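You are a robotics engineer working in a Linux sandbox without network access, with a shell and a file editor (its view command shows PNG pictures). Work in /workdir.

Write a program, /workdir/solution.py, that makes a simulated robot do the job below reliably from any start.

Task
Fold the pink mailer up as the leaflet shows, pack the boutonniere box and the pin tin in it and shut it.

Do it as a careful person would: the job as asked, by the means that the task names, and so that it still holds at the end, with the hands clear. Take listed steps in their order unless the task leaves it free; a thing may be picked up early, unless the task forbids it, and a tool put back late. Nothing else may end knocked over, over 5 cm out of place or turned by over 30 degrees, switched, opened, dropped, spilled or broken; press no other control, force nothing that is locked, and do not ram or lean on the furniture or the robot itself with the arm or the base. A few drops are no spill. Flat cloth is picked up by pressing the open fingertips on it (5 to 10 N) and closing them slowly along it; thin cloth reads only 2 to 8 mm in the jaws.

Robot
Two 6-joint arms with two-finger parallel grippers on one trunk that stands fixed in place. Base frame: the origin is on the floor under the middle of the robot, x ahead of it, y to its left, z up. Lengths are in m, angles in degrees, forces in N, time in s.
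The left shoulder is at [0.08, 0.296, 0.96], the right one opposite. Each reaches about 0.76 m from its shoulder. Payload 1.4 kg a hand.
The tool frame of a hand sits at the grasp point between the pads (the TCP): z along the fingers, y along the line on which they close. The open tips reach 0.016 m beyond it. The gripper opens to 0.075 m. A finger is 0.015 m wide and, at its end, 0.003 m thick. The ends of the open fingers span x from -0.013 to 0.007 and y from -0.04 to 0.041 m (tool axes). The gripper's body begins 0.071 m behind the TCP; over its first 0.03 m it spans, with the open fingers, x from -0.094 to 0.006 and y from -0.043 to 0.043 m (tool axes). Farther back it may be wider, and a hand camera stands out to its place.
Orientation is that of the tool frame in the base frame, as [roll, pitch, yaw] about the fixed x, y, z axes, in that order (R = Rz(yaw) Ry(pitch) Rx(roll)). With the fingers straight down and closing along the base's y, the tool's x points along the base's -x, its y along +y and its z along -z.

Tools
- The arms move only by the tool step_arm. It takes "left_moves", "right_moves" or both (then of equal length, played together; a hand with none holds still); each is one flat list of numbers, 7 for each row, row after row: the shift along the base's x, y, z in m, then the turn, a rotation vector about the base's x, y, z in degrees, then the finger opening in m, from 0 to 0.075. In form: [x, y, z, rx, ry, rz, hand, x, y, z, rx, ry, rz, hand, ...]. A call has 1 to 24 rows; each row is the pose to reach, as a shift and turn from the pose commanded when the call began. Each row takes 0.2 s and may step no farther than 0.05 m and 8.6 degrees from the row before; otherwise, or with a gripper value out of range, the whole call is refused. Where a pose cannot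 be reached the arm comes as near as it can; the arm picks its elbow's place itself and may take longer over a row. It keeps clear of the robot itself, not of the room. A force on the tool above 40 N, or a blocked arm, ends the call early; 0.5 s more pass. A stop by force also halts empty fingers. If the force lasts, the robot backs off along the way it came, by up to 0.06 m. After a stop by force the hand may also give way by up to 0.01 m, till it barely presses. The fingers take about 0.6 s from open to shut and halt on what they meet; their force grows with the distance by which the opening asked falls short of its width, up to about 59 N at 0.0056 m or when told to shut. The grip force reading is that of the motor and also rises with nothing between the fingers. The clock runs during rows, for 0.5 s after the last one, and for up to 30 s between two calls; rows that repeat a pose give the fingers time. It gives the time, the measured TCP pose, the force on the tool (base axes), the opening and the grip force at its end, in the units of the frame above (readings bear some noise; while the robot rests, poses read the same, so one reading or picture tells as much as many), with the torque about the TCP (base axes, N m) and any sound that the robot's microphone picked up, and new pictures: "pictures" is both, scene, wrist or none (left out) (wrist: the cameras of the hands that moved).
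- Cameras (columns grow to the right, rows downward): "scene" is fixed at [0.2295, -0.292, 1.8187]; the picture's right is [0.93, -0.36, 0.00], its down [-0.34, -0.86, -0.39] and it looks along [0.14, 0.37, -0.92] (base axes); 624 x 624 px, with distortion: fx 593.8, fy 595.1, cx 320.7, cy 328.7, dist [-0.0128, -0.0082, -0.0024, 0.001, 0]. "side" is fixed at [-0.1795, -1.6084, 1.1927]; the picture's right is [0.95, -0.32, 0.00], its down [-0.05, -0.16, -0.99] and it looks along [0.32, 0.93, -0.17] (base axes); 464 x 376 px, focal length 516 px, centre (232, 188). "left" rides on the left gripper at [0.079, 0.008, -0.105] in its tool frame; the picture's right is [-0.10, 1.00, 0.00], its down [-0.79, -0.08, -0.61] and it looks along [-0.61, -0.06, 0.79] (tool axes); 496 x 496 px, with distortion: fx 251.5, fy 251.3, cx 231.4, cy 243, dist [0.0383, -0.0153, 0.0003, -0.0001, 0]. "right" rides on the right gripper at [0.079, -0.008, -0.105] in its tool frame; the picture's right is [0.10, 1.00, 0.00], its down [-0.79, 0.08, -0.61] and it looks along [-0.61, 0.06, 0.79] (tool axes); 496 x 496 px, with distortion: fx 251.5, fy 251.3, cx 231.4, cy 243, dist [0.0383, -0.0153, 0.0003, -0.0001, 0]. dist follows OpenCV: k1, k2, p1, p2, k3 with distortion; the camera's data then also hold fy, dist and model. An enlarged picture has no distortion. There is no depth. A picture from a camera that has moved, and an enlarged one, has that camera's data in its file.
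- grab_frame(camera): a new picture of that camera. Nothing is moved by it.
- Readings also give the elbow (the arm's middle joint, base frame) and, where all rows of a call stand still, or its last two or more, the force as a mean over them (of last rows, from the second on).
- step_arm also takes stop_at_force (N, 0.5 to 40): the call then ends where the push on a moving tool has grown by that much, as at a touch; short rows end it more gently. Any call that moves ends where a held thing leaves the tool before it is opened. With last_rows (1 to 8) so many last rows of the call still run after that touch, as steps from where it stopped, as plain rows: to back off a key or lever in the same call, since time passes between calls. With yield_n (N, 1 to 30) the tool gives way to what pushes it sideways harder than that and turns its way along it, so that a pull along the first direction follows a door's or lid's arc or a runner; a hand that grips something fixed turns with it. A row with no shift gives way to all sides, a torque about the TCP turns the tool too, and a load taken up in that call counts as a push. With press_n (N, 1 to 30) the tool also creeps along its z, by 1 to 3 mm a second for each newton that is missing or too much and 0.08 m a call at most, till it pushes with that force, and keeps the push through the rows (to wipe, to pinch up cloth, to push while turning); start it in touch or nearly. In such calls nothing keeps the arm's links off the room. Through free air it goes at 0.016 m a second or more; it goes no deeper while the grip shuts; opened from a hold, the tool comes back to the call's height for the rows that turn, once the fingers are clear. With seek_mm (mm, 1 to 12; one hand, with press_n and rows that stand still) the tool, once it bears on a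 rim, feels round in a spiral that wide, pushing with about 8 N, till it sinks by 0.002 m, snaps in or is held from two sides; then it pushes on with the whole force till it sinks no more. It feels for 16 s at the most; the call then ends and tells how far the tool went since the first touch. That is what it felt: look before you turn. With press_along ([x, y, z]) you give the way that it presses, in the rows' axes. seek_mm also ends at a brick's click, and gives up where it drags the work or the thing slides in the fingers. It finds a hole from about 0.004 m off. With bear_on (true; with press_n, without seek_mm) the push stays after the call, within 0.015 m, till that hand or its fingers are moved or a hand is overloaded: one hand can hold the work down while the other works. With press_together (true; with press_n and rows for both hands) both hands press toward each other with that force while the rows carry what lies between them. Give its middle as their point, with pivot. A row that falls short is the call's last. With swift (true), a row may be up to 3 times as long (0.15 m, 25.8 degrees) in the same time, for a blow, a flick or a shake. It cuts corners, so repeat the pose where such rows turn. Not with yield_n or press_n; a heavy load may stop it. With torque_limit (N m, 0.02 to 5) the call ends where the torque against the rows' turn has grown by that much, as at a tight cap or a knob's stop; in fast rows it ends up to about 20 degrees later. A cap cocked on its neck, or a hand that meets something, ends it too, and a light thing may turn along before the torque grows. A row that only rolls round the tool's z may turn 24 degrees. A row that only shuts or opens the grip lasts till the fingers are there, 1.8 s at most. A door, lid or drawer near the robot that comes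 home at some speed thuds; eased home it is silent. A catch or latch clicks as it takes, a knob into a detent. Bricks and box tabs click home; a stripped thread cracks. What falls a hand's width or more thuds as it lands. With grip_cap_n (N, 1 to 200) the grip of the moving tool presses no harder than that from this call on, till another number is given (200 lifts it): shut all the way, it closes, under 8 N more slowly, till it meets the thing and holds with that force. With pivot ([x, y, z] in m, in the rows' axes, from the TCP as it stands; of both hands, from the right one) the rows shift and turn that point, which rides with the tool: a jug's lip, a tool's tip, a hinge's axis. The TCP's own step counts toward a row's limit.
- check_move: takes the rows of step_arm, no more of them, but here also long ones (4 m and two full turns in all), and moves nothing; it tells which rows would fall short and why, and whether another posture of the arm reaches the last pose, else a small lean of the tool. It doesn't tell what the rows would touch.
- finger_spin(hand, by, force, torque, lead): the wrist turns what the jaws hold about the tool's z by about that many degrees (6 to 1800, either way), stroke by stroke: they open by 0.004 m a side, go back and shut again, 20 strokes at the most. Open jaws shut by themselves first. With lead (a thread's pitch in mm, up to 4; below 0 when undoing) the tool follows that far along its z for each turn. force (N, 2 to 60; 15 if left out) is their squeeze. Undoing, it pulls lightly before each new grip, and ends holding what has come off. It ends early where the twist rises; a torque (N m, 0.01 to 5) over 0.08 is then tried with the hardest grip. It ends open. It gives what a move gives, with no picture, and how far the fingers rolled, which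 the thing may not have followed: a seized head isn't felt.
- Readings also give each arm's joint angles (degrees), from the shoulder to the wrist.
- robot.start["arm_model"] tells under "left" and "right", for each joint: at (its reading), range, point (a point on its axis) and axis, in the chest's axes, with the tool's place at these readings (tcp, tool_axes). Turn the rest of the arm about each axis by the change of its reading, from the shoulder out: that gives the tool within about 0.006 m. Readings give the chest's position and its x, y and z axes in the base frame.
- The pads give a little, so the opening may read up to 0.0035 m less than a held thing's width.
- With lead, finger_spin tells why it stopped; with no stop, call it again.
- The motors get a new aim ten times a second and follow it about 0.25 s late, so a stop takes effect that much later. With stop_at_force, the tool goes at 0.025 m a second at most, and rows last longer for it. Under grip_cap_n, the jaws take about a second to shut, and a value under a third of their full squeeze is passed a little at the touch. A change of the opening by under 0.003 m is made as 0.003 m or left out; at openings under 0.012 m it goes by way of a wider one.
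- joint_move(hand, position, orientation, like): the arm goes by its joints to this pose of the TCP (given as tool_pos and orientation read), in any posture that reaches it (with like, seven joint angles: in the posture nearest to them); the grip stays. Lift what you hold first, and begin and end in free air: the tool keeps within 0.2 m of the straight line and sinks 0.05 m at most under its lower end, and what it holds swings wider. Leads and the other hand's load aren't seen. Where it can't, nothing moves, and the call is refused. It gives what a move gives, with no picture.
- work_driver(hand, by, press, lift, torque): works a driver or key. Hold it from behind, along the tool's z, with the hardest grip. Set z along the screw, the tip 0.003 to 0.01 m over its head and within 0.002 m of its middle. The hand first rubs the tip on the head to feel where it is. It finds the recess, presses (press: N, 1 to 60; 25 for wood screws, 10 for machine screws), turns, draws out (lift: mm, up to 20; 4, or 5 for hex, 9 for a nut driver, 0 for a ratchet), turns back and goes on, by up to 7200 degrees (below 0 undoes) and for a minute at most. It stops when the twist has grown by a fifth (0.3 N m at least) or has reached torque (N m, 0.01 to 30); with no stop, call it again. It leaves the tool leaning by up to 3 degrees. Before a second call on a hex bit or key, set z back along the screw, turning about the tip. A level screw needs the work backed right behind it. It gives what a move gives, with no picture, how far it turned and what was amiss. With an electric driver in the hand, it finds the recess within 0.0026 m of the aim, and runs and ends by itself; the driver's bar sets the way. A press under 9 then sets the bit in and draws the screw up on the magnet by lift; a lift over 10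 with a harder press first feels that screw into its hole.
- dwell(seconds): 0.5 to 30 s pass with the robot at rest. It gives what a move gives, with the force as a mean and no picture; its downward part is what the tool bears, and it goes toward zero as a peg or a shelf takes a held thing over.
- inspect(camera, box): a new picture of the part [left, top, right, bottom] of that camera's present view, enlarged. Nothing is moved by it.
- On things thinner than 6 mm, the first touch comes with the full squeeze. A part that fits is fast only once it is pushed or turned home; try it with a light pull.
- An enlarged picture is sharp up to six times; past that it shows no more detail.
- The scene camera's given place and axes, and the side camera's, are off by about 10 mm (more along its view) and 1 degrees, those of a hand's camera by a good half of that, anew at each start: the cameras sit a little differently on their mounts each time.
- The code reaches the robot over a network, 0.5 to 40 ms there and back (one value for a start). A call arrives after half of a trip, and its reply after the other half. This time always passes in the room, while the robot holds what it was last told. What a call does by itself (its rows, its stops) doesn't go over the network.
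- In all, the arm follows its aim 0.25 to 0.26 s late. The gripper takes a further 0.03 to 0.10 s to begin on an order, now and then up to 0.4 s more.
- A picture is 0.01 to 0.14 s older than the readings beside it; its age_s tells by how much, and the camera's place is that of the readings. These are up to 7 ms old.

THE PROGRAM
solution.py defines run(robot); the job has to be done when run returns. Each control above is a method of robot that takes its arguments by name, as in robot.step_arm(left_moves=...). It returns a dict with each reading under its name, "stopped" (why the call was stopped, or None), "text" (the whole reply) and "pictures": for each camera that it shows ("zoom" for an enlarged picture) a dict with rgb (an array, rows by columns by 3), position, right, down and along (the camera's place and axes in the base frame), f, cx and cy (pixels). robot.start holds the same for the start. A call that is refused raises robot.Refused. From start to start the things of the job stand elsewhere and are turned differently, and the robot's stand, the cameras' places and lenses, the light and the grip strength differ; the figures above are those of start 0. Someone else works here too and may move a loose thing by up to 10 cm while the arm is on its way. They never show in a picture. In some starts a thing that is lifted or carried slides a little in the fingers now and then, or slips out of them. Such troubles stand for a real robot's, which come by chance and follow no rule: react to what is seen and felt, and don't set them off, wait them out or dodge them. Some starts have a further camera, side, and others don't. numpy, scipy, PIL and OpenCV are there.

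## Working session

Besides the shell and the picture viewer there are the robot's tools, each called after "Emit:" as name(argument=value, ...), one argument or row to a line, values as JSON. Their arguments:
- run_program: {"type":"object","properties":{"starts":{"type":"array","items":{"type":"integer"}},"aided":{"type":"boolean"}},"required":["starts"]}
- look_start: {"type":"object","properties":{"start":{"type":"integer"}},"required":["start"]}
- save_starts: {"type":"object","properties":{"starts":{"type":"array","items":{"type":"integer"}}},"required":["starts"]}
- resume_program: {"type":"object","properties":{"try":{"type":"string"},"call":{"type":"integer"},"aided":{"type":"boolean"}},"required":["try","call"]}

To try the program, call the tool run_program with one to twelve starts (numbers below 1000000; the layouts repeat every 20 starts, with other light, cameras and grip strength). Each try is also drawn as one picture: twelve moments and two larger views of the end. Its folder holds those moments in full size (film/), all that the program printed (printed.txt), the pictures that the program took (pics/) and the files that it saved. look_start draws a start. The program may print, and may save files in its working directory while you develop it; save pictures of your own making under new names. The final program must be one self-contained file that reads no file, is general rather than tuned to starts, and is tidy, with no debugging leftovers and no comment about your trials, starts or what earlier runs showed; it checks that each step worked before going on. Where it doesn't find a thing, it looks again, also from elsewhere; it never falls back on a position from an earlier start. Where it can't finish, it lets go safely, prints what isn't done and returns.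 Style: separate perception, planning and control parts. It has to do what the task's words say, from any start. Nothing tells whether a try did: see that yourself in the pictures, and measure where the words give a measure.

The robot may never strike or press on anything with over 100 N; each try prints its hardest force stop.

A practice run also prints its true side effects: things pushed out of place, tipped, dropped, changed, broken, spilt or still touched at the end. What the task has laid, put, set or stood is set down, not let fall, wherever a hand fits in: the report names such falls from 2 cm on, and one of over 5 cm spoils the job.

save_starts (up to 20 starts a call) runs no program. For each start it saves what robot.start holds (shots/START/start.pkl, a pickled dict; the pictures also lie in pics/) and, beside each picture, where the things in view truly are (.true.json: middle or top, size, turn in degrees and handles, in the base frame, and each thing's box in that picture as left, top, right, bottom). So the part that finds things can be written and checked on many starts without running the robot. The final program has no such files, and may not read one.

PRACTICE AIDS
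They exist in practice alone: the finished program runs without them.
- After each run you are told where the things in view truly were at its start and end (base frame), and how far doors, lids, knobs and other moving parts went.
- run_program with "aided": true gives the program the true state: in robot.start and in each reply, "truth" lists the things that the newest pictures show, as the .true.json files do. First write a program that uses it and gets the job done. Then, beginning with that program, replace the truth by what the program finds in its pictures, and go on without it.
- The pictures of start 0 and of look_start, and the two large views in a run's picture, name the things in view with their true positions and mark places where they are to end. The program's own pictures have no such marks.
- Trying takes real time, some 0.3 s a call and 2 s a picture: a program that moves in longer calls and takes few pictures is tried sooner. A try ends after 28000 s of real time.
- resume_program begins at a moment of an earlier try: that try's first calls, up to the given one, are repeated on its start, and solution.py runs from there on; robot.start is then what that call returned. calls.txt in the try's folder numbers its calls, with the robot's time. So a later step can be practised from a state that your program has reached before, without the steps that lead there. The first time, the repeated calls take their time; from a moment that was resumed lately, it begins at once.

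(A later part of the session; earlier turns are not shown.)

```bash
cd /workdir; cat src/c_plan.py
```

```text
from b_percept import *

# ======================================================================================
# Planning
# ======================================================================================

WORLD = vec(0, 0, 0)


class Aim(NamedTuple):
    """Where the fingertips are to be, in the frame of the mailer unless another is named.
    finger picks the pad on that side of the tool's y, or with 0 the point between the two;
    jaws is the opening to ask for where it is to fall short of the width."""
    tip: np.ndarray
    axes: np.ndarray
    width: float = 0.0
    finger: int = 0
    force: tuple = (0, 0, 0)
    jaws: float = None

    def plus(self, *shift):
        return self._replace(tip=self.tip + shift)

    def back(self, distance):
        return self._replace(tip=self.tip - self.axes[:, 2] * distance)

    def level(self, z):
        return self._replace(tip=vec(*self.tip[:2], z))

    def pushing(self, force):
        return self._replace(force=tuple(force))

    def opened(self, width):
        return self._replace(width=width, jaws=None)

    def tool(self, frame):
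        """The TCP and the tool's axes in the base frame."""
        R = rz(frame[2]) @ self.axes
        return to_world(frame, self.tip) - R @ [0, self.finger * self.width / 2, TIP], R

    def hand(self, frame):
        p, R = self.tool(frame)
        return p + (hand_points(self.width) + TIP * UP) @ R.T


def sin(a):
    return np.sin(np.radians(a))


def cos(a):
    return np.cos(np.radians(a))


def standoff(axes, normal):
    """From a face to the middle of a fingertip whose corner touches it."""
    return normal * (6 * abs(axes[:, 0] @ normal) + 2 * abs(axes[:, 1] @ normal))


def near_finger(axes):
    """Which finger is nearer to the robot when the jaws close along X."""
    return -int(np.sign(axes[0, 1]))


def side_of(flap):
    return LEFT if flap[0] == "l" else RIGHT


# ---- Fingertip paths. Pads stick to card, so each path follows the arc of what it touches.


def prise_path(flap, hand, back):
    """One fingertip stands inside a flat flap's hinge, the other pinches the flap's cut edge,
    and the hand rolls about the first. Gives the path over the roll, and the span pinched."""
    if flap == "F":
        stand, out, axes, span = (-51.5, 45 * SIDE[hand]), vec(-1, 0, 0), jaws_along(hand, 10), 69.5
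    else:
        s = SIDE[side_of(flap)]
        stand, span = ((187, 63.5 * s), 69.3) if flap[1] == "W" else ((0, 153.5 * s), 68.7)
        out, axes = vec(0, s, 0), jaws_across(hand, back)
    finger = -int(np.sign(axes[:, 1] @ out))

    def path(roll):
        return Aim(vec(*stand, CARD + 6 * abs(axes[2, 0])), rotation(np.cross(out, UP) * roll) @ axes, OPEN, finger)
    return path, span


def scoop_path(flap, angle, back):
    """The lower finger goes under a raised side flap and lifts it between the closing jaws."""
    hand = side_of(flap)
    s, axes = SIDE[hand], jaws_across(hand, back, 50)
    edge = vec(187, 132.8 * s, 0) if flap[1] == "W" else vec(0, 222.2 * s, 0)
    depth = np.clip((on_panel({flap: angle}, flap, edge)[2] - 8) / sin(40), 6, 24)

    def path(u):
        now = angle + (40 - angle) * u
        tip = on_panel({flap: now}, flap, edge) - depth * vec(0, s * cos(40), sin(40))
        return Aim(tip, axes, 30 - 26 * u, s)
    return path


def lid_path(hand, radius, y, out):
    """A shut finger behind the lid, round the back wall's hinge."""
    def path(a):
        return Aim(vec(56.4 + radius * cos(a) + 7 * sin(a), y * SIDE[hand], radius * sin(a) - 3 * cos(a)),
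                   jaws_across(hand, 5, out))
    return path


def under_wing(hand):
    return [Aim(vec(x, y * SIDE[hand], z), jaws_across(hand, 5, 55))
            for x, y, z in ((180, 150, 8), (177, 118, 7.5), (173, 103, 9), (163, 88, 16))]


def front_path(hand, angle):
    """The nearer finger under the front wall's edge, then on its face, round its hinge."""
    axes, y = jaws_along(hand, 28, 28), 60 * SIDE[hand]
    depth = min((on_panel({"F": angle}, "F", [-121, y, 0])[2] - 10) / -axes[2, 2], 20)

    def path(a):
        if a < 62:
            tip = on_panel({"F": a}, "F", [-121, y, 0]) + axes[:, 2] * depth
        else:
            tip = on_panel({"F": a}, "F", [-121 + depth * cos(28), y + axes[1, 2] * depth, 0])
        return Aim(tip, axes, np.interp(a, [30, 70], [36, 22]), near_finger(axes))
    return path


EAR_POSTURES = {
    "F": ([-22, 10, 60, 120, 160], [(38, 38, -35), (28, 40, -35), (18, 40, -42), (14, 42, -42), (4, 42, -42)]),
    "B": ([-15, 30, 90, 120, 160], [(-12, 48, 35), (-8, 50, 25), (8, 60, 0), (20, 63, 0), (33, 66, 0)]),
}


def ear_path(hand, wall, angles):
    """A shut finger on an ear's outer face; the postures (yaw, lean out, roll) clear the walls."""
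    ear, s, (stages, postures) = hand[0] + wall + "E", SIDE[hand], EAR_POSTURES[wall]

    def path(a):
        now = {ear: a, wall: np.interp(a, [0, 40, 90, 150], [angles[wall], 87, 87, 80])}
        yaw, out, roll = (np.interp(a, stages, column) * s for column in zip(*postures))
        axes = rz(yaw) @ rx(-out) @ rz(-roll) @ DOWN
        tip = on_panel(now, ear, [76.4 if wall == "B" else -76.4, 129 * s, 0])
        return Aim(tip + standoff(axes, outside(now, ear)), axes)
    return path


def wall_path(hand, radius, stages):
    """The inboard finger on the inner wall's outer face, radius from its hinge. Each stage:
    the angles of outer wall, top and inner wall, the hand's lean out and back, its opening."""
    s, names = SIDE[hand], [hand[0] + k for k in "OTI"]

    def path(u):
        *folds, out, back, width = blend(stages, u)
        now, axes = dict(zip(names, folds)), jaws_across(hand, back, out)
        slant, depth = max(0, 100 - out - sum(folds)), 62 - radius
        tip = on_panel(now, names[2], [-12, s * (222.2 - depth * cos(slant)), -depth * sin(slant)])
        tip = tip + standoff(axes, outside(now, names[2]))
        return Aim(vec(*tip[:2], max(tip[2], 8)), axes, width, -s)
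    return path


def raise_stages(inner):
    return [(0, 0, inner, 50, 0, 0), (15, 4, inner + 8, 50, 0, 0), (40, 8, inner + 13, 50, 10, 0),
            (65, 8, inner + 13, 50, 15, 0), (88, 8, inner + 13, 48, 20, 0)]


def crease_stages(outer, top, inner):
    """There and back again: the way back leads to where the wall springs."""
    j = inner + 8
    return [(outer - 8, top, inner, 50, 15, 0), (outer, top, inner, 50, 15, 0),
            ((outer + 90) / 2, top + 5, j, 50, 15, 0), (90, top + 10, j, 50, 15, 0), (90, max(40, top + 15), j, 48, 18, 0),
            (90, max(60, top + 20), j, 42, 20, 0), (90, 80, j, 35, 22, 0), (90, 98, j, 30, 22, 0),
            (90, 75, j, 35, 22, 0), (75, 60, j - 5, 45, 18, 0), (60, 55, inner, 50, 15, 0),
            (45, 50, inner, 50, 15, 0), (35, 45, inner, 50, 15, 0)]


def roll_stages(outer, top, inner):
    return [(outer - 8, top, inner, 42, 20, 75), (outer, top, inner, 42, 20, 75),
            ((outer + 90) / 2, top + 5, inner + 4, 38, 22, 75), (88, top + 10, inner + 8, 32, 25, 75),
            (90, 78, inner + 16, 26, 28, 75), (90, 84, max(54, inner + 20), 20, 30, 64),
            (90, 84, max(72, inner + 24), 12, 30, 44), (90, 80, 86, 7, 30, 28), (90, 76, 96, 4, 30, 18)]


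def unwing_path(hand, angles):
    """A shut finger pushes a wing that stands in the side wall's way back past flat."""
    wing = hand[0] + "W"

    def path(u):
        now = {"B": angles["B"], "L": angles["L"] - 22 * u, wing: angles[wing] + (-20 - angles[wing]) * u}
        return Aim(on_panel(now, wing, [187, 122 * SIDE[hand], 2 * CARD]), jaws_along(hand, 55, 20))
    return path


def wing_path(hand, angles):
    """The nearer finger folds a wing of the upright lid; the other then comes behind the lid."""
    wing, axes = hand[0] + "W", jaws_along(hand, 58, -2)

    def path(a):
        give = np.interp(a, [0, 20, 60, 100, 130, 160], [0, 10, 7, 0, -2, 0])
        now = {"B": angles["B"], "L": angles["L"] + give, wing: a}
        tip = on_panel(now, wing, [186, 117.3 * SIDE[hand], 0]) + standoff(axes, outside(now, wing))
        behind = on_panel(now, "L", [186, 0, 0])[0] + np.interp(a, [90, 125, 145], [25, 10, 0])
        return Aim(tip, axes, np.clip(behind - tip[0], 10, OPEN), near_finger(axes))
    return path


def tuck_grip(hand, lid, tuck):
    """Both pads flat on the tuck."""
    tip = on_panel({"B": 90, "L": lid, "K": tuck}, "K", [265.8, 25 * SIDE[hand], CARD / 2])
    return Aim(tip, ry(-lid - tuck) @ jaws_along(hand, 45))


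def shut_path(hand, lid, tuck):
    """The nearer finger folds the tuck past square while the other comes behind the lid; pinched
    so, the lid swings down and the tuck passes inside the front wall. Each stage: the angles
    of lid and tuck, the rear finger's gap, and the pushes of the two fingers."""
    def least(floor, more):
        return max(floor, lid + more)

    stages = [(lid, tuck, 22, 0, 0), (lid + 7, tuck + 8, 18, 1.5, 0), (least(12, 8), max(78, tuck + 14), 14, 3, 0),
              (least(11, 7), max(92, tuck + 20), 9, 3.5, 0), (least(9, 5), 108, 4, 3.5, 0),
              (least(9, 5), 126, 0, 3.5, 3), (least(25, 8), 126, 0, 3.5, 8), (least(40, 10), 126, 0, 3.5, 8),
              (52, 124, 0, 3.5, 8), (62, 120, 0, 3.5, 8), (70, 114, 0, 3.5, 8)]

    def path(u):
        swing, fold, gap, front, rear = blend(stages, u)
        now = {"B": 90.5, "L": swing, "K": fold}
        tip = on_panel(now, "K", [269.8, -5 * SIDE[hand], 0])
        span = on_panel(now, "L", [203.8, 0, -gap]) - tip
        back = np.clip(np.degrees(np.arctan2(span[2], span[0])), -8, 46)
        axes, normal = jaws_along(hand, 45, back), outside(now, "L")
        width = min(OPEN, span @ normal / (vec(cos(back), 0, sin(back)) @ normal))
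        return Aim(tip + 4.2 * vec(-sin(back), 0, cos(back)), axes, width, near_finger(axes),
                   tuple(-outside(now, "K") * front - normal * rear))
    return path


def lid_home_path(hand, width):
    """The rear finger takes the lid on down while the other swings clear of the front wall."""
    def path(a):
        now = {"B": 90.5, "L": a}
        axes, normal = jaws_along(hand, 45, np.interp(a, [70, 78], [46, 4])), outside(now, "L")
        return Aim(on_panel(now, "L", [203.8, -5 * SIDE[hand], 0]) + normal * 3, axes,
                   np.interp(a, [70, 78], [width, 54]), -near_finger(axes), tuple(-normal * 5))
    return path


# ---- Room for the hands, and where things are to lie


def thing_points(thing, pose):
    rim = thing.rim()[0]
    return to_world(pose, np.vstack([rim, rim + thing.height * UP]))


def grasp(thing, place, yaw, back):
    return Aim(vec(*place[:2], thing.hold), rz(yaw) @ jaws_across(thing.packer, back), OPEN)


def glide(start, goal, count):
    """Poses on the straight way from one to another."""
    return [start + (goal - start) * u for u in np.linspace(0, 1, count)]


class Slide(NamedTuple):
    """How the flat blank is brought before the robot: the flap that serves as its handle, the
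    hand that prises it, the leans back for prising and for holding, and where it is slid to."""
    flap: str
    priser: str
    prise_back: float
    hold_back: float
    goal: np.ndarray


class Planner:
    """Chooses postures and places from the arms' reach and the map of the table."""

    def __init__(self, chains, room):
        self.chains, self.room = chains, room
        self.home = vec(425, np.clip(room.right + 255, -10, 45), 0)

    def margin(self, hand, aim, frame, obstacles=None):
        """The least room in mm that a pose leaves, with a degree of joint range counted as two."""
        chain, points = self.chains[hand], aim.hand(frame)
        q, error = chain.inverse(*aim.tool(frame))
        joints = min((q - chain.limits[:, 0]).min(), (chain.limits[:, 1] - q).min(), q[2] - 12)
        trunk = norm(np.c_[points[:, 0] - 150, np.abs(points[:, 2] - 850) - 22].clip(0), 1).min()
        rooms = [2 * joints - error, trunk - 12, self.room.clearance(points).min()]
        if obstacles is not None:
            rooms.append(norm(points[:, None] - obstacles[None], 2).min() - 12)
        return min(rooms)

    def farthest(self, start, goal, angles):
        """The goal, drawn back toward the robot till the card clears the leaflet all the way."""
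        def room(pose):
            points = to_world(pose, np.vstack([on_panel(angles, k, corner_points(k)) for k in ("K", "lW", "rW")]))
            return self.room.clearance(points).min()

        goal, need = goal.copy(), min(8, room(start) - 2)
        while goal[0] > 275 and min(map(room, glide(start, goal, 8)[1:])) < need:
            goal[0] -= 5
        return goal

    def best_back(self, hand, aims, backs, obstacles=None):
        """Of the leans back, the one that leaves most room; aims gives (aim, frame) pairs for one."""
        rooms = [min(self.margin(hand, aim, frame, obstacles) for aim, frame in aims(back)) for back in backs]
        return max((min(room, 30) - abs(back) / 6, back) for room, back in zip(rooms, backs))

    def prise(self, flap, pose, angles):
        """Room, lean back and hand for prising a flap."""
        card = card_points(pose, angles)
        card = card[card[:, 2] > TABLE + 35]

        def aims(back):
            return [(prise_path(flap, hand, back)[0](roll), pose) for roll in (-3, 16, 34)]

        choices = []
        for hand in SIDE:
            room, back = self.best_back(hand, aims, (10, 20, 30, 38), card if len(card) else None)
            choices.append((room - 3 * (hand != side_of(flap)), back, hand))
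        return max(choices)

    def slides(self, pose):
        """The ways to slide the flat blank, best first."""
        goal = self.farthest(pose, vec(395, *self.home[1:]), {})

        def aims(back):
            path = scoop_path(flap, 20, back)
            return [(path(0).plus(0, 25 * SIDE[side_of(flap)], 0), pose), (path(1), pose), (path(1), goal)]

        choices = []
        for flap in ("lW", "rW", "lI", "rI"):
            room, prise_back, priser = self.prise(flap, pose, {})
            hold_room, hold_back = self.best_back(side_of(flap), aims, (-8, 0, 8, 16))
            choices.append((min(room, hold_room), Slide(flap, priser, prise_back, hold_back, goal)))
        return [slide for _, slide in sorted(choices, key=lambda choice: -choice[0])]

    def work_area(self, pose, slide):
        """Signed distance from all that the blank and the fingers sweep close above the table."""
        swept = np.zeros(self.room.bare.shape, np.uint8)
        way, wing = glide(pose, slide.goal, 12), side_of(slide.flap) if slide.flap[1] == "W" else LEFT
        for place in way + glide(slide.goal, self.home, 6):
            for name in NAMES:
                if place[0] <= max(pose[0], slide.goal[0]) or "L" not in lineage(name):
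                    self.room.paint(swept, to_world(place, corner_points(name)))
        scoop = scoop_path(slide.flap, 20, slide.hold_back)
        aims = [(scoop(1), place) for place in way] + [(under_wing(wing)[0], slide.goal)]
        aims += [(scoop(0).plus(0, 25 * SIDE[side_of(slide.flap)], 0), pose),
                 (prise_path(slide.flap, slide.priser, slide.prise_back)[0](0), pose),
                 (prise_path(wing[0] + "W", wing, 30)[0](0), slide.goal)]
        for hand in SIDE:
            aims.append((wall_path(hand, 49, raise_stages(16))(0).plus(0, 20 * SIDE[hand], 0), self.home))
        for aim, frame in aims:
            points = aim.hand(frame)
            self.room.paint(swept, points[points[:, 2] < TABLE + 36])
        return self.room.distances(swept == 0)

    def grasps(self, thing, pose, backs, obstacles=None):
        """Grasps of a thing, best first: room, yaw and lean back."""
        hand, found = thing.packer, []
        for yaw in range(-100, 101, 20) if thing.round else [wrap(pose[2], 180) + k for k in (-180, 0, 180)]:
            for back in backs if abs(yaw) < 150 else []:
                aim = grasp(thing, pose, yaw, back)
                room = min(self.margin(hand, aim.plus(0, 0, up), WORLD, obstacles) for up in (0, 70))
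                found.append((min(room, 25) - abs(yaw) / 30 - abs(back - 20) / 30, yaw, back))
        return sorted(found, reverse=True)

    def standing_card(self):
        angles = dict.fromkeys(HINGES, 90) | dict.fromkeys(("L", "K", "lW", "rW"), 0)
        return card_points(self.home, angles)

    def may_stay(self, thing, pose, area):
        """Whether a thing lies out of the way and can be packed from there."""
        return (self.room.read(area, thing_points(thing, pose)).min() > 6
                and self.grasps(thing, pose, [35], self.standing_card())[0][0] > 10)

    def parking(self, thing, area):
        """Places for a thing beside the mailer, from the handiest on."""
        s, support = SIDE[thing.packer], self.room.distances(self.room.bare)
        spots = np.array([(x, self.home[1] + s * y, yaw) for x in range(300, 661, 12) for y in range(165, 400, 12)
                          for yaw in ([0] if thing.round else (0, 30, -30))], float)
        costs = norm(spots - [550, self.home[1] + s * 235, 0], 1)
        for i, spot in enumerate(spots):
            rim = to_world(spot, thing.rim()[0][::3])
            room = min(self.room.read(area, rim).min() - 4, self.room.read(support, rim).min())
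            costs[i] += 8 * max(0, 14 - room) if room > 0 else np.inf
        for i in np.argsort(costs)[:60]:
            if costs[i] < np.inf and self.grasps(thing, spots[i], [35], self.standing_card())[0][0] > 6:
                yield spots[i]
```

```bash
cd /workdir; cat src/d_control.py
```

```text
from c_plan import *

# ======================================================================================
# Control
# ======================================================================================


class Blocked(Exception):
    """An arm was stopped by force or could not go where it was sent."""


def between(a, b, step, turn):
    """Rows from one (TCP, axes, opening) to another, none longer than step and turn."""
    spin = rotvec(b[1] @ a[1].T)
    count = int(max(norm(b[0] - a[0]) / step, norm(spin) / turn)) + 1
    return [(a[0] + (b[0] - a[0]) * u, rotation(spin * u) @ a[1], a[2] + (b[2] - a[2]) * u)
            for u in np.arange(1, count + 1) / count]


def apart(a, b):
    return norm(a[0] - b[0]) + norm(rotvec(a[1] @ b[1].T))


class Arms:
    """Moves the true fingertips, by way of the belief about how the arms misread them."""

    def __init__(self, robot, belief):
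        self.robot, self.belief, self.reply, self.heard = robot, belief, robot.start, ""
        self.sent = {hand: (*read_arm(self.reply, hand)[1:], min(OPEN, self.width(hand))) for hand in SIDE}
        self.trail = {hand: [self.sent[hand]] for hand in SIDE}

    # ---- readings

    def width(self, hand):
        return self.reply[hand + "_width"] * 1000

    def upward_force(self, hand):
        return self.reply[hand + "_wrist_force"][2]

    def tip(self, hand, finger=0, frame=None):
        p, R = self.belief.true_tool(hand, *read_arm(self.reply, hand))
        return to_local(self.belief.pose if frame is None else frame, p + R @ [0, finger * self.width(hand) / 2, TIP])

    def here(self, hand):
        """The present pose as an aim."""
        R = self.belief.true_tool(hand, *read_arm(self.reply, hand))[1]
        return Aim(self.tip(hand), rz(-self.belief.pose[2]) @ R, self.sent[hand][2])

    # ---- rows

    def row_for(self, hand, aim, frame=None):
        """What to command so that the fingers truly get there and push with the aim's force."""
        frame = self.belief.pose if frame is None else frame
        chain, q = self.belief.chains[hand], read_arm(self.reply, hand)[0]
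        p, R = goal, goal_axes = aim.tool(frame)
        for _ in range(3):
            q = chain.inverse(p, R, q)[0]
            true, true_axes = self.belief.true_tool(hand, q, p, R)
            p, R = p + goal - true, goal_axes @ true_axes.T @ R
        if any(aim.force):
            pad = p + R @ [0, aim.finger * aim.width / 2, TIP]
            p, R = chain.shifted(q, chain.give(q, pad, rz(frame[2]) @ aim.force), p, R)
        return p, rotation(rotvec(R)), aim.width if aim.jaws is None else aim.jaws

    def _numbers(self, hand, rows):
        p0, R0, _ = self.sent[hand]
        return [float(x) for p, R, width in rows
                for x in (*(p - p0) / 1000, *rotvec(R @ R0.T), np.clip(width, 0, OPEN) / 1000)]

    def _record(self, hand, rows):
        """Keep the way that a hand came, with its loops cut out."""
        trail = self.trail[hand]
        for row in rows:
            again = [i for i, old in enumerate(trail) if norm(old[0] - row[0]) < 3 and apart(old, row) < 4]
            trail[again[0] if again else len(trail):] = [row]

    def _call(self, rows, options):
        """One call of the robot. Returns how many of its rows were played, and what ended it early."""
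        moves = {hand + "_moves": self._numbers(hand, part) for hand, part in rows.items()}
        self.reply = self.robot.step_arm(**moves, **options)
        self.heard += self.reply.get("heard") or ""
        early = re.search(r"(?:stopped in|can:) row (\d+)", self.reply["text"])
        count = len(next(iter(rows.values())))
        count = min(count, int(early.group(1))) if early else count
        for hand, part in rows.items():
            self._record(hand, part[:count])
            self.sent[hand] = part[count - 1]
            if early or self.reply["stopped"]:
                self.resync(hand)
        return count, str(self.reply["stopped"] or ("short" if early else ""))

    def play(self, ways, step=40.0, turn=8.0, picture=False, **options):
        """Play each hand's rows together. A row that falls short is left out."""
        rows = {hand: [row for a, b in zip([self.sent[hand], *way], way) for row in between(a, b, step, turn)]
                for hand, way in ways.items()}
        count = max(map(len, rows.values()))
        rows = {hand: part + part[-1:] * (count - len(part)) for hand, part in rows.items()}
        done, mishaps = 0, 0
        while done < count:
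            shot = {"pictures": "wrist"} if picture and done + 24 >= count else {}
            played, why = self._call({hand: part[done:done + 24] for hand, part in rows.items()}, options | shot)
            done += played
            if not why:
                continue
            mishaps += 1
            off = max(apart(self.sent[hand], part[done - 1]) for hand, part in rows.items())
            if "force" in why or "block" in why or mishaps > 6 or off > 60:
                raise Blocked(why)
            if done < count or "left the tool" in why:
                done = min(done, count - 1)
                leads = {hand: between(self.sent[hand], part[done], 45, 8) for hand, part in rows.items()}
                lead = max(map(len, leads.values()))
                rows = {hand: leads[hand] + [part[done]] * (lead - len(leads[hand])) + part[done + 1:]
                        for hand, part in rows.items()}
                done, count = 0, lead + count - done - 1

    def can_reach(self, hand, aims, frame):
        rows = [self.row_for(hand, aim, frame) for aim in aims]
        try:
            return "fall short" not in self.robot.check_move(**{hand + "_moves": self._numbers(hand, rows)})["text"]
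        except self.robot.Refused:
            return False

    # ---- motions

    def resync(self, hand):
        """Count further moves from where the arm has got to, which takes out its lag."""
        self.sent[hand] = (*read_arm(self.reply, hand)[1:], self.sent[hand][2])

    def move(self, hand, aims, frame=None, **options):
        self.play({hand: [self.row_for(hand, aim, frame) for aim in aims]}, **options)

    def wait(self, seconds):
        self.reply = self.robot.dwell(seconds=seconds)
        self.heard += self.reply.get("heard") or ""

    def jaws(self, hand, width, cap=200):
        """Open or shut the jaws and wait till they stand. Returns the opening."""
        row = (*self.sent[hand][:2], width)
        self.play({hand: [row] * 4}, grip_cap_n=cap)
        for _ in range(4):
            before = self.width(hand)
            if abs(before - width) < 1:
                break
            self.play({hand: [row]})
            if abs(self.width(hand) - before) < 0.25:
                break
        return self.width(hand)

    def settle(self, hand, aim, frame=None):
        """Bring the tip to rest on an aim in free air."""
        self.move(hand, [aim], frame, step=8)
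        for _ in range(3):
            if np.abs(aim.tip - self.tip(hand, aim.finger, frame)).max() < 0.8:
                break
            self.resync(hand)
            self.move(hand, [aim], frame, step=8)

    def over(self, hand, aim, height=150.0, frame=None):
        """Go to an aim from above, crossing no lower than height."""
        now = self.here(hand)
        rows = [self.row_for(hand, now.level(height))] if now.tip[2] < height - 5 else []
        rows += [self.row_for(hand, way, frame) for way in (aim.level(max(height, aim.tip[2])), aim)]
        self.play({hand: rows})
        self.resync(hand)

    def touch(self, hand, aim):
        """Feel down for the surface that is expected at an aim; returns the aim on it."""
        self.settle(hand, aim.plus(0, 0, 9))
        self.move(hand, [aim.plus(0, 0, 5)], step=4)
        free = self.upward_force(hand)
        for drop in np.arange(2.5, -10, -1.5):
            self.move(hand, [aim.plus(0, 0, drop)])
            if self.upward_force(hand) > min(free, 2) + 4.5:
                break
        return aim.level(np.clip(self.tip(hand, aim.finger)[2], aim.tip[2] - 5, aim.tip[2] + 4) - 0.5)

    def follow(self, hand, path, stations, most=32.0, gain=0.85, lead=(0, 0, 0)):
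        """Step along a path against the card, leading the soft arm by what it lags."""
        lead = vec(*lead)
        for station in stations:
            aim = path(station)
            self.move(hand, [aim.plus(*lead)], step=8, turn=5)
            lead = lead + gain * (aim.tip - self.tip(hand, aim.finger))
            lead *= min(1, most / (norm(lead) + 1e-9))
        return lead

    def ease_back(self, hand, path, stations, lead):
        """Go back along a path with the card as it springs, letting the lead run out."""
        fading = np.linspace(0.85, -0.4, len(stations)).clip(0)
        self.move(hand, [path(u).plus(*lead * k) for u, k in zip(stations, fading)], step=12)

    def retreat(self, hand):
        """After a mishap, go back the way that the hand came."""
        way = self.trail[hand][::-1]
        for start in range(0, len(way), 8):
            try:
                self.play({hand: way[start:start + 8]}, step=15, grip_cap_n=200)
            except Blocked:
                continue
        self.resync(hand)
        self.trail[hand] = [self.sent[hand]]
```

```bash
cd /workdir; sed -n 1,420p src/e_job.py
```

```text
from d_control import *

# ======================================================================================
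# The job
# ======================================================================================


class Unfinished(Exception):
    """A step could not be done."""


class Hands:
    """What all steps share: looking, going out and back, holding the card down, trying again."""

    def __init__(self, robot):
        self.belief = Belief({hand: Chain(robot.start, hand) for hand in SIDE})
        self.arms, self.eyes = Arms(robot, self.belief), Eyes(robot, self.belief)
        self.planner, self.holder = None, None

    def angle(self, hinge):
        return self.belief.angles[hinge]

    def look(self, *hands, shift=2.5, **doubts):
        return self.eyes.look(self.arms.reply, ["scene", *hands], shift, doubts)

    def glance(self, hand, shift=0.7, **doubts):
        return self.eyes.look(self.arms.reply, [hand], shift, doubts)[0]

    def withdraw(self, *hands):
        """Up, and out to where the hand's camera overlooks the mailer."""
        ways = {}
        for hand in hands:
            now, middle = self.arms.here(hand), self.planner.home[1] if self.planner else 0
            station = Aim(vec(380, middle + 225 * SIDE[hand], 175), jaws_along(hand, 35, 10), OPEN)
            ways[hand] = [self.arms.row_for(hand, now.level(175))] if now.tip[2] < 165 else []
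            ways[hand] += [self.arms.row_for(hand, station, WORLD)] * 2
        self.arms.play(ways, grip_cap_n=200)
        for hand in hands:
            self.arms.resync(hand)
            self.arms.trail[hand] = [self.arms.sent[hand]]

    def approach(self, hand, aim, height=150.0):
        """Go to an aim near the card and check from there that the card lies as believed."""
        self.arms.over(hand, aim, height)
        self.arms.move(hand, [aim] * 2)
        before = self.belief.pose
        self.glance(hand)
        if norm((self.belief.pose - before) * [1, 1, 3]) > 20:
            raise Blocked("the mailer has moved")

    @contextmanager
    def holding(self, hand, aim, force, lead_in=25.0, height=150.0):
        """Keep the card from sliding: a shut finger comes in along its axis and presses on it."""
        aim = aim._replace(tip=aim.tip + standoff(aim.axes, UP))
        self.approach(hand, aim.back(lead_in), height)
        self.arms.move(hand, [aim.back(15)], step=12)
        aim = self.arms.touch(hand, aim)
        with self.pressing(hand, aim, force):
            yield
        self.arms.move(hand, [aim.plus(0, 0, 8).back(lead_in)], step=20)
        self.withdraw(hand)

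    @contextmanager
    def pressing(self, hand, aim, force):
        force = vec(*force)
        self.arms.move(hand, [aim.pushing(force * k) for k in (0.25, 0.5, 0.75, 1)], step=6)
        self.holder = hand
        yield
        self.holder = None
        self.arms.move(hand, [aim.pushing(force * k) for k in (0.75, 0.5, 0.25, 0)], step=6)
        if not aim.width:
            self.arms.move(hand, [aim.plus(0, 0, 8)], step=5)

    def back_off(self, *hands):
        """After a mishap: the working hand goes back the way it came, then the one that holds."""
        for hand in sorted(hands, key=lambda hand: hand == self.holder):
            self.arms.retreat(hand)
        if self.holder in hands:
            self.holder = None

    def achieve(self, what, hand, act, check, good, enough=None, tries=3):
        """Act and look till the result is good; after the last try, enough will do."""
        for _ in range(tries):
            if good():
                return
            try:
                act()
            except Blocked:
                self.back_off(hand)
            check()
        if not (enough or good)():
            raise Unfinished(what)

    def bend(self, what, hand, act, hinge, doubt, good, enough, **others):
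        """Work a hinge till it rests at an angle that is good, or in the end at least enough."""
        self.achieve(what, hand, act, lambda: self.look(hand, **{hinge: doubt}, **others),
                     lambda: self.angle(hinge) >= good, lambda: self.angle(hinge) >= enough)


class Job(Hands):
    def __init__(self, robot):
        super().__init__(robot)
        self.places, self.packed = {}, set()
        self.first = LEFT

    def steps(self):
        return [
            ("find the mailer", self.survey),
            ("slide the mailer before the robot", self.position),
            ("lift the lid", self.lift_lid),
            ("loosen the walls from the table", self.loosen_walls),
            ("fold up the back wall", self.back_wall),
            ("fold up the front wall", self.front_wall),
            ("fold in the first two ears", self.first_ears),
            ("fold in the other ears and roll the first side wall", self.first_side),
            ("roll the second side wall", self.second_side),
            ("pack the boutonniere box", lambda: self.pack(BOX)),
            ("pack the pin tin", lambda: self.pack(TIN)),
            ("fold in the lid's wings", self.wings),
            ("tuck in and shut the lid", self.shut),
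        ]

    # ---- Looking round

    def stand_aside(self):
        ways = {}
        for hand, s in SIDE.items():
            p, R, _ = self.arms.sent[hand]
            ways[hand] = [(vec(*p[:2], max(p[2], 965)), R, OPEN), (vec(170, 600 * s, 990), rz(60 * s) @ DOWN, OPEN)]
        self.arms.play(ways)

    def come_in(self):
        self.arms.play({hand: [(vec(360, 200 * s, 970), DOWN, OPEN)] for hand, s in SIDE.items()})

    def calibrate(self):
        """Show both hands' cameras the blank from several postures. Returns how well it fitted."""
        views = {hand: [] for hand in SIDE}
        for x, y, z, jaws, lean in [(360, 140, 130, jaws_across, (0, 0)), (420, 120, 70, jaws_across, (25, 10)),
                                    (400, 160, 90, jaws_across, (5, 45)), (420, 120, 150, jaws_along, (45, 0)),
                                    (360, 140, 70, jaws_along, (25, 25)), (380, 160, 70, jaws_along, (5, 0))]:
            self.arms.play({hand: [(*Aim(vec(x, y * s, z), jaws(hand, *lean)).tool(WORLD), OPEN)] * 2
                            for hand, s in SIDE.items()}, picture=True)
            for hand in SIDE:
                views[hand].append(View(hand, self.arms.reply["pictures"][hand], self.arms.reply))
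        for hand in SIDE:
            self.belief.see_fingertips(views[hand])
        shares = [[self.belief.see(view) for view in pair] for pair in zip(*views.values())]
        return np.median(shares, 0).min()

    def survey(self):
        blank = self.belief.clone()
        for _ in range(3):
            self.belief.adopt(blank)
            self.stand_aside()
            scene = self.eyes.whole("scene")
            self.belief.expect_pose(vec(400, 0, 0), 50, 20)
            self.belief.expect_pose(self.belief.search(scene, range(-180, 180, 5))[0], 12, 3)
            share = self.belief.see(scene)
            self.look(shift=0)
            self.come_in()
            if share > 0.4 and self.calibrate() > 0.5:
                break
            self.withdraw(*SIDE)
        else:
            raise Unfinished("the flat mailer is not to be seen")
        self.withdraw(*SIDE)
        self.belief.place(scene)
        covers = [to_world(self.belief.pose, corner_points(name)) for name in NAMES]
        for thing in (BOX, TIN):
            self.places[thing] = find_thing(scene, thing, (450, 60), (320, 480))
            if self.places[thing] is None:
                self.locate(thing)
            covers.append(thing_points(thing, self.places[thing]))
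        self.planner = Planner(self.belief.chains, Room(scene, covers))
        self.look(*SIDE)

    def locate(self, thing):
        """Find the box or the tin on the table: as the arms stand, with them aside, then by hand."""
        hand, table = thing.packer, ((450, 60), (320, 480))
        place = find_thing(self.eyes.whole("scene"), thing, *table)
        if place is None:
            self.stand_aside()
            place = find_thing(self.eyes.whole("scene"), thing, *table)
            self.come_in()
            for x, y in ((400, 300), (500, 300), (400, 150)):
                if place is None:
                    self.arms.move(hand, [Aim(vec(x, y * SIDE[hand], 230), jaws_across(hand), OPEN)] * 2, WORLD)
                    place = find_thing(self.eyes.whole(hand), thing, (x + 40, y * SIDE[hand]), (200, 200))
            self.withdraw(*SIDE)
        if place is None:
            raise Unfinished(f"the {thing.name} is not to be seen")
        self.places[thing] = place

    # ---- Carrying the box and the tin

    def holds(self, thing):
        return abs(self.arms.width(thing.packer) - thing.width) < 5

    def pick(self, thing, backs, obstacles=None):
        """Take a thing from the table and lift it a little. Returns the grasp and its lean back."""
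        hand, arms = thing.packer, self.arms
        for _ in range(5):
            place = self.places[thing]
            choices = [choice for choice in self.planner.grasps(thing, place, backs, obstacles)[:5] if choice[0] > -25]
            reached = (c for c in choices if arms.can_reach(
                hand, [grasp(thing, place, *c[1:]).plus(0, 0, up) for up in (70, 0)], WORLD))
            choice = next(reached, choices[0] if choices else None)
            if choice is None:
                raise Unfinished(f"the {thing.name} is out of reach")
            _, yaw, back = choice
            above = grasp(thing, place, yaw, back).plus(0, 0, 55)
            arms.over(hand, above, 175, WORLD)
            arms.move(hand, [above] * 2, WORLD)
            view = self.eyes.whole(hand)
            self.belief.see(view)
            seen = find_thing(view, thing, place[:2], (50, 50))
            if seen is not None:
                self.places[thing], turn = seen, wrap(seen[2] - place[2], 180)
                if norm(seen[:2] - place[:2]) > 25 or abs(turn) > 15:
                    continue
                aim = grasp(thing, seen, yaw + turn, back)
                arms.move(hand, [aim.plus(0, 0, 35), aim.plus(0, 0, 6)], WORLD, step=12)
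                arms.settle(hand, aim, WORLD)
                arms.jaws(hand, thing.width - 16, 15)
                aim = aim._replace(jaws=thing.width - 16)
                if self.holds(thing):
                    arms.move(hand, [aim.plus(0, 0, 18)], WORLD, step=10)
                if self.holds(thing):
                    return aim, back
                arms.jaws(hand, OPEN)
            self.withdraw(hand)
            self.locate(thing)
        raise Unfinished(f"the {thing.name} could not be picked up")

    def set_down(self, thing, aim, frame=None):
        """Lower a carried thing and let go. Returns whether it was still in the fingers."""
        hand, arms = thing.packer, self.arms
        aim = aim._replace(jaws=thing.width - 16)
        if self.holds(thing):
            arms.resync(hand)
            arms.move(hand, [aim.plus(0, 0, 12)], frame, step=12)
            arms.settle(hand, aim.plus(0, 0, 1), frame)
        held = self.holds(thing)
        arms.jaws(hand, thing.width + 8)
        arms.move(hand, [aim.opened(thing.width + 8).plus(0, 0, 85)], frame, step=12)
        self.withdraw(hand)
        return held

    def park(self, thing, area, ends):
        """Move a thing out of the way of the folding, to where it can be packed from."""
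        hand, spot = thing.packer, next(self.planner.parking(thing, area), None)
        if spot is None:
            return
        backs = [back for back in (-25, 0, 20, 35) if self.planner.grasps(thing, spot, [back])[0][0] > 0]
        aim, back = self.pick(thing, backs or [35])
        end = grasp(thing, spot, self.planner.grasps(thing, spot, [back])[0][1], back)._replace(jaws=aim.jaws)
        self.arms.move(hand, [aim.plus(0, 0, 22), end.plus(0, 0, 22)], WORLD, step=20, turn=6)
        self.places[thing] = spot
        if not self.set_down(thing, end, WORLD):
            self.locate(thing)

    def pack(self, thing):
        hand, arms = thing.packer, self.arms
        for _ in range(3):
            self.recentre()
            aim, _ = self.pick(thing, [35], self.planner.standing_card())
            berth = Aim(vec(*thing.berth, CARD + 0.5 + thing.hold), jaws_across(hand, 35), jaws=aim.jaws)
            beside = berth._replace(tip=vec(-8, 225 * SIDE[hand], thing.hold + 25))
            arms.play({hand: [arms.row_for(hand, aim.plus(0, 0, 25), WORLD), arms.row_for(hand, beside)]}, 20, 6)
            self.look()
            if self.holds(thing):
                arms.move(hand, [beside.level(berth.tip[2] + 80), berth.plus(-6, 0, 80)], step=20)
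                held = self.set_down(thing, berth)
            else:
                held = False
                arms.jaws(hand, OPEN)
                self.withdraw(hand)
            scene = self.look()[0]
            middle = to_world(self.belief.pose, [0, 0, 0])[:2]
            if held or find_thing(scene, thing, middle, (40, 60), CARD) is not None:
                return
            self.locate(thing)
        raise Unfinished(f"the {thing.name} is not in the mailer")

    # ---- Placing the flat blank

    def prise(self, flap, good=17):
        """Bend a flat flap up far enough for a finger to get under it."""
        _, back, hand = self.planner.prise(flap, self.belief.pose, self.belief.angles)
        (path, span), arms, top = prise_path(flap, hand, back), self.arms, 34

        def act():
            self.approach(hand, path(-2.5).plus(0, 0, 35), 60 if arms.here(hand).tip[2] < 100 else 150)
            z = arms.touch(hand, path(-2.5)).tip[2]

            def at(roll, width, jaws, force=20):
                return path(roll).level(z)._replace(width=width, jaws=jaws, force=(0, 0, -force))

            arms.move(hand, [at(-2.5, OPEN, OPEN, 10), at(-2.5, OPEN, OPEN)])
            arms.move(hand, [at(-2.5, span, span - 8)] * 5, grip_cap_n=10)
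            width, roll = arms.width(hand), -2.5
            if width > span - 6:
                arms.move(hand, [at(a, width - a / 25, span - 14) for a in np.linspace(roll, top, 7)[1:]])
                arms.wait(4)
                roll = top
            rolls = np.linspace(roll, min(roll, top - 20), 4)
            arms.move(hand, [at(roll, 70, OPEN)] * 2 + [at(a, OPEN, OPEN, f) for a, f in zip(rolls[1:], (12, 6, 0))],
                      grip_cap_n=200)
            arms.move(hand, [at(rolls[-1], OPEN, OPEN, 0).plus(0, 0, 4)], step=4)
            arms.move(hand, [path(rolls[-1]).plus(0, 0, 30), path(-2.5).plus(0, 0, 55), path(-2.5).plus(0, 0, 55)], step=15)
            arms.resync(hand)

        if self.angle(flap) < good:
            self.achieve("a flap does not come off the table", hand, act,
                         lambda: self.look(hand, **{flap: (min(self.angle(flap) + 9, 22), 0, 34)}),
                         lambda: self.angle(flap) >= good, lambda: self.angle(flap) >= 12, tries=4)
            self.withdraw(hand)

    def drag(self, slide):
        """Grip the raised flap by its faces and slide the blank along the table."""
        hand, arms, flap = side_of(slide.flap), self.arms, slide.flap
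        path = scoop_path(flap, self.angle(flap), slide.hold_back)
        entry = path(0).plus(0, 28 * SIDE[hand], 0)
        self.approach(hand, entry.plus(0, 0, 25))
        arms.settle(hand, entry.plus(0, 0, 1))
        arms.move(hand, [path(u) for u in np.linspace(0, 1, 6)], step=5)
        for _ in range(2 if 1 < arms.jaws(hand, 0, 25) < 7 else 0):
            held, start = arms.here(hand), self.belief.pose
            arms.resync(hand)
            arms.play({hand: [arms.row_for(hand, held, pose) for pose in glide(start, slide.goal, 6)]}, 10, 2.5)
            self.belief.expect_pose(slide.goal, 8, 4)
            self.look(**{flap: (40, 20, 52)})
            if self.lies_at(slide.goal, 6, 2):
                break
        arms.jaws(hand, 8)
        path = scoop_path(flap, 20, slide.hold_back)
        arms.move(hand, [path(u) for u in (0.75, 0.5, 0.25, 0)] + [path(0).plus(0, 35 * SIDE[hand], 3)], step=6)
        self.withdraw(hand)
        self.look(*SIDE, shift=6, **{flap: (24, 0, 40)})

    def lies_at(self, goal, shift, turn):
        off = self.belief.pose - goal
        return norm(off[:2]) < shift and abs(off[2]) < turn

    def position(self):
        for _ in range(4):
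            slide = self.planner.slides(self.belief.pose)[0]
            placed = self.lies_at(slide.goal, 25, 5)
            if placed:
                slide = slide._replace(goal=self.belief.pose)
            area = self.planner.work_area(self.belief.pose, slide)
            for thing in (BOX, TIN):
                if not self.planner.may_stay(thing, self.places[thing], area):
                    self.park(thing, area, None)
            if placed:
                break
            self.prise(slide.flap)
            self.drag(slide)
            if self.lies_at(slide.goal, 25, 5):
                break
        else:
            raise Unfinished("the blank does not lie where it can be folded")
        self.first = max(SIDE, key=lambda hand: self.angle(hand[0] + "W") + 5 * SIDE[hand])

    # ---- Back and front wall

    def lift_lid(self):
        """A finger under a wing swings the lid up, which gives the back wall its first crease."""
        hand, arms, s = self.first, self.arms, SIDE[self.first]
        wing, way, path = hand[0] + "W", under_wing(hand), lid_path(hand, 102, 86, 55)

        def act():
            self.prise(wing, 15)
            with self.holding(OTHER[hand], Aim(vec(-18, -18 * s, CARD), jaws_along(OTHER[hand], 14, 17)), (0, 0, -20)):
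                self.approach(hand, way[0].plus(0, 0, 20))
                arms.settle(hand, way[0])
                arms.move(hand, way[1:], step=6)
                lead = arms.follow(hand, path, range(18, 109, 9), most=15)
                arms.wait(5)
                arms.ease_back(hand, path, (95, 80, 65, 50, 38, 28), lead)
                arms.move(hand, [path(28).plus(0, 85 * s, 0)], step=15)
                self.withdraw(hand)
            for hinge in ("L", "K", "lBE", "rBE", OTHER[hand][0] + "W"):
                self.belief.loosen(**{hinge: 2})

        for _ in range(3):
            if self.angle("B") < 35:
                act()
                self.look(*SIDE, B=(52, 0, 76), **{wing: (25, 0, 50)})
        if self.angle("B") < 30:
            raise Unfinished("the lid does not stay up")

    def advance(self):
        """Push the mailer away from the robot, with two fingertips in the back wall's crease."""
        hand, arms = OTHER[self.first], self.arms
        for _ in range(2):
            angles, start = self.belief.angles, self.belief.pose
            goal = self.planner.farthest(start, self.planner.home, angles)
            if goal[0] - start[0] < 10:
                break
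            axes = jaws_across(hand, np.clip(angles["B"] - 24, 15, 42))
            aim = Aim(on_panel(angles, "B", [70, 0, CARD]) - standoff(axes, outside(angles, "B")), axes, OPEN)
            self.approach(hand, aim.plus(-14, 0, 20))
            arms.settle(hand, aim.plus(-10, 0, 0))
            arms.play({hand: [arms.row_for(hand, aim, pose) for pose in glide(self.belief.pose, goal, 4)]}, 8, 3)
            self.belief.expect_pose(goal, 8, 4)
            arms.move(hand, [aim.plus(-20, 0, 0)], step=10)
            self.withdraw(hand)
            self.look(*SIDE, B=(angles["B"], angles["B"] - 14, angles["B"] + 6))

    def loosen_walls(self):
        self.advance()
        for flap in ("lI", "rI", "F"):
            self.prise(flap)

    def back_wall(self):
        """Card springs back, so each wall is folded far past square and held there a while."""
        hand, arms, s = self.first, self.arms, SIDE[self.first]
        path = lid_path(hand, 85, 55, 55)
```

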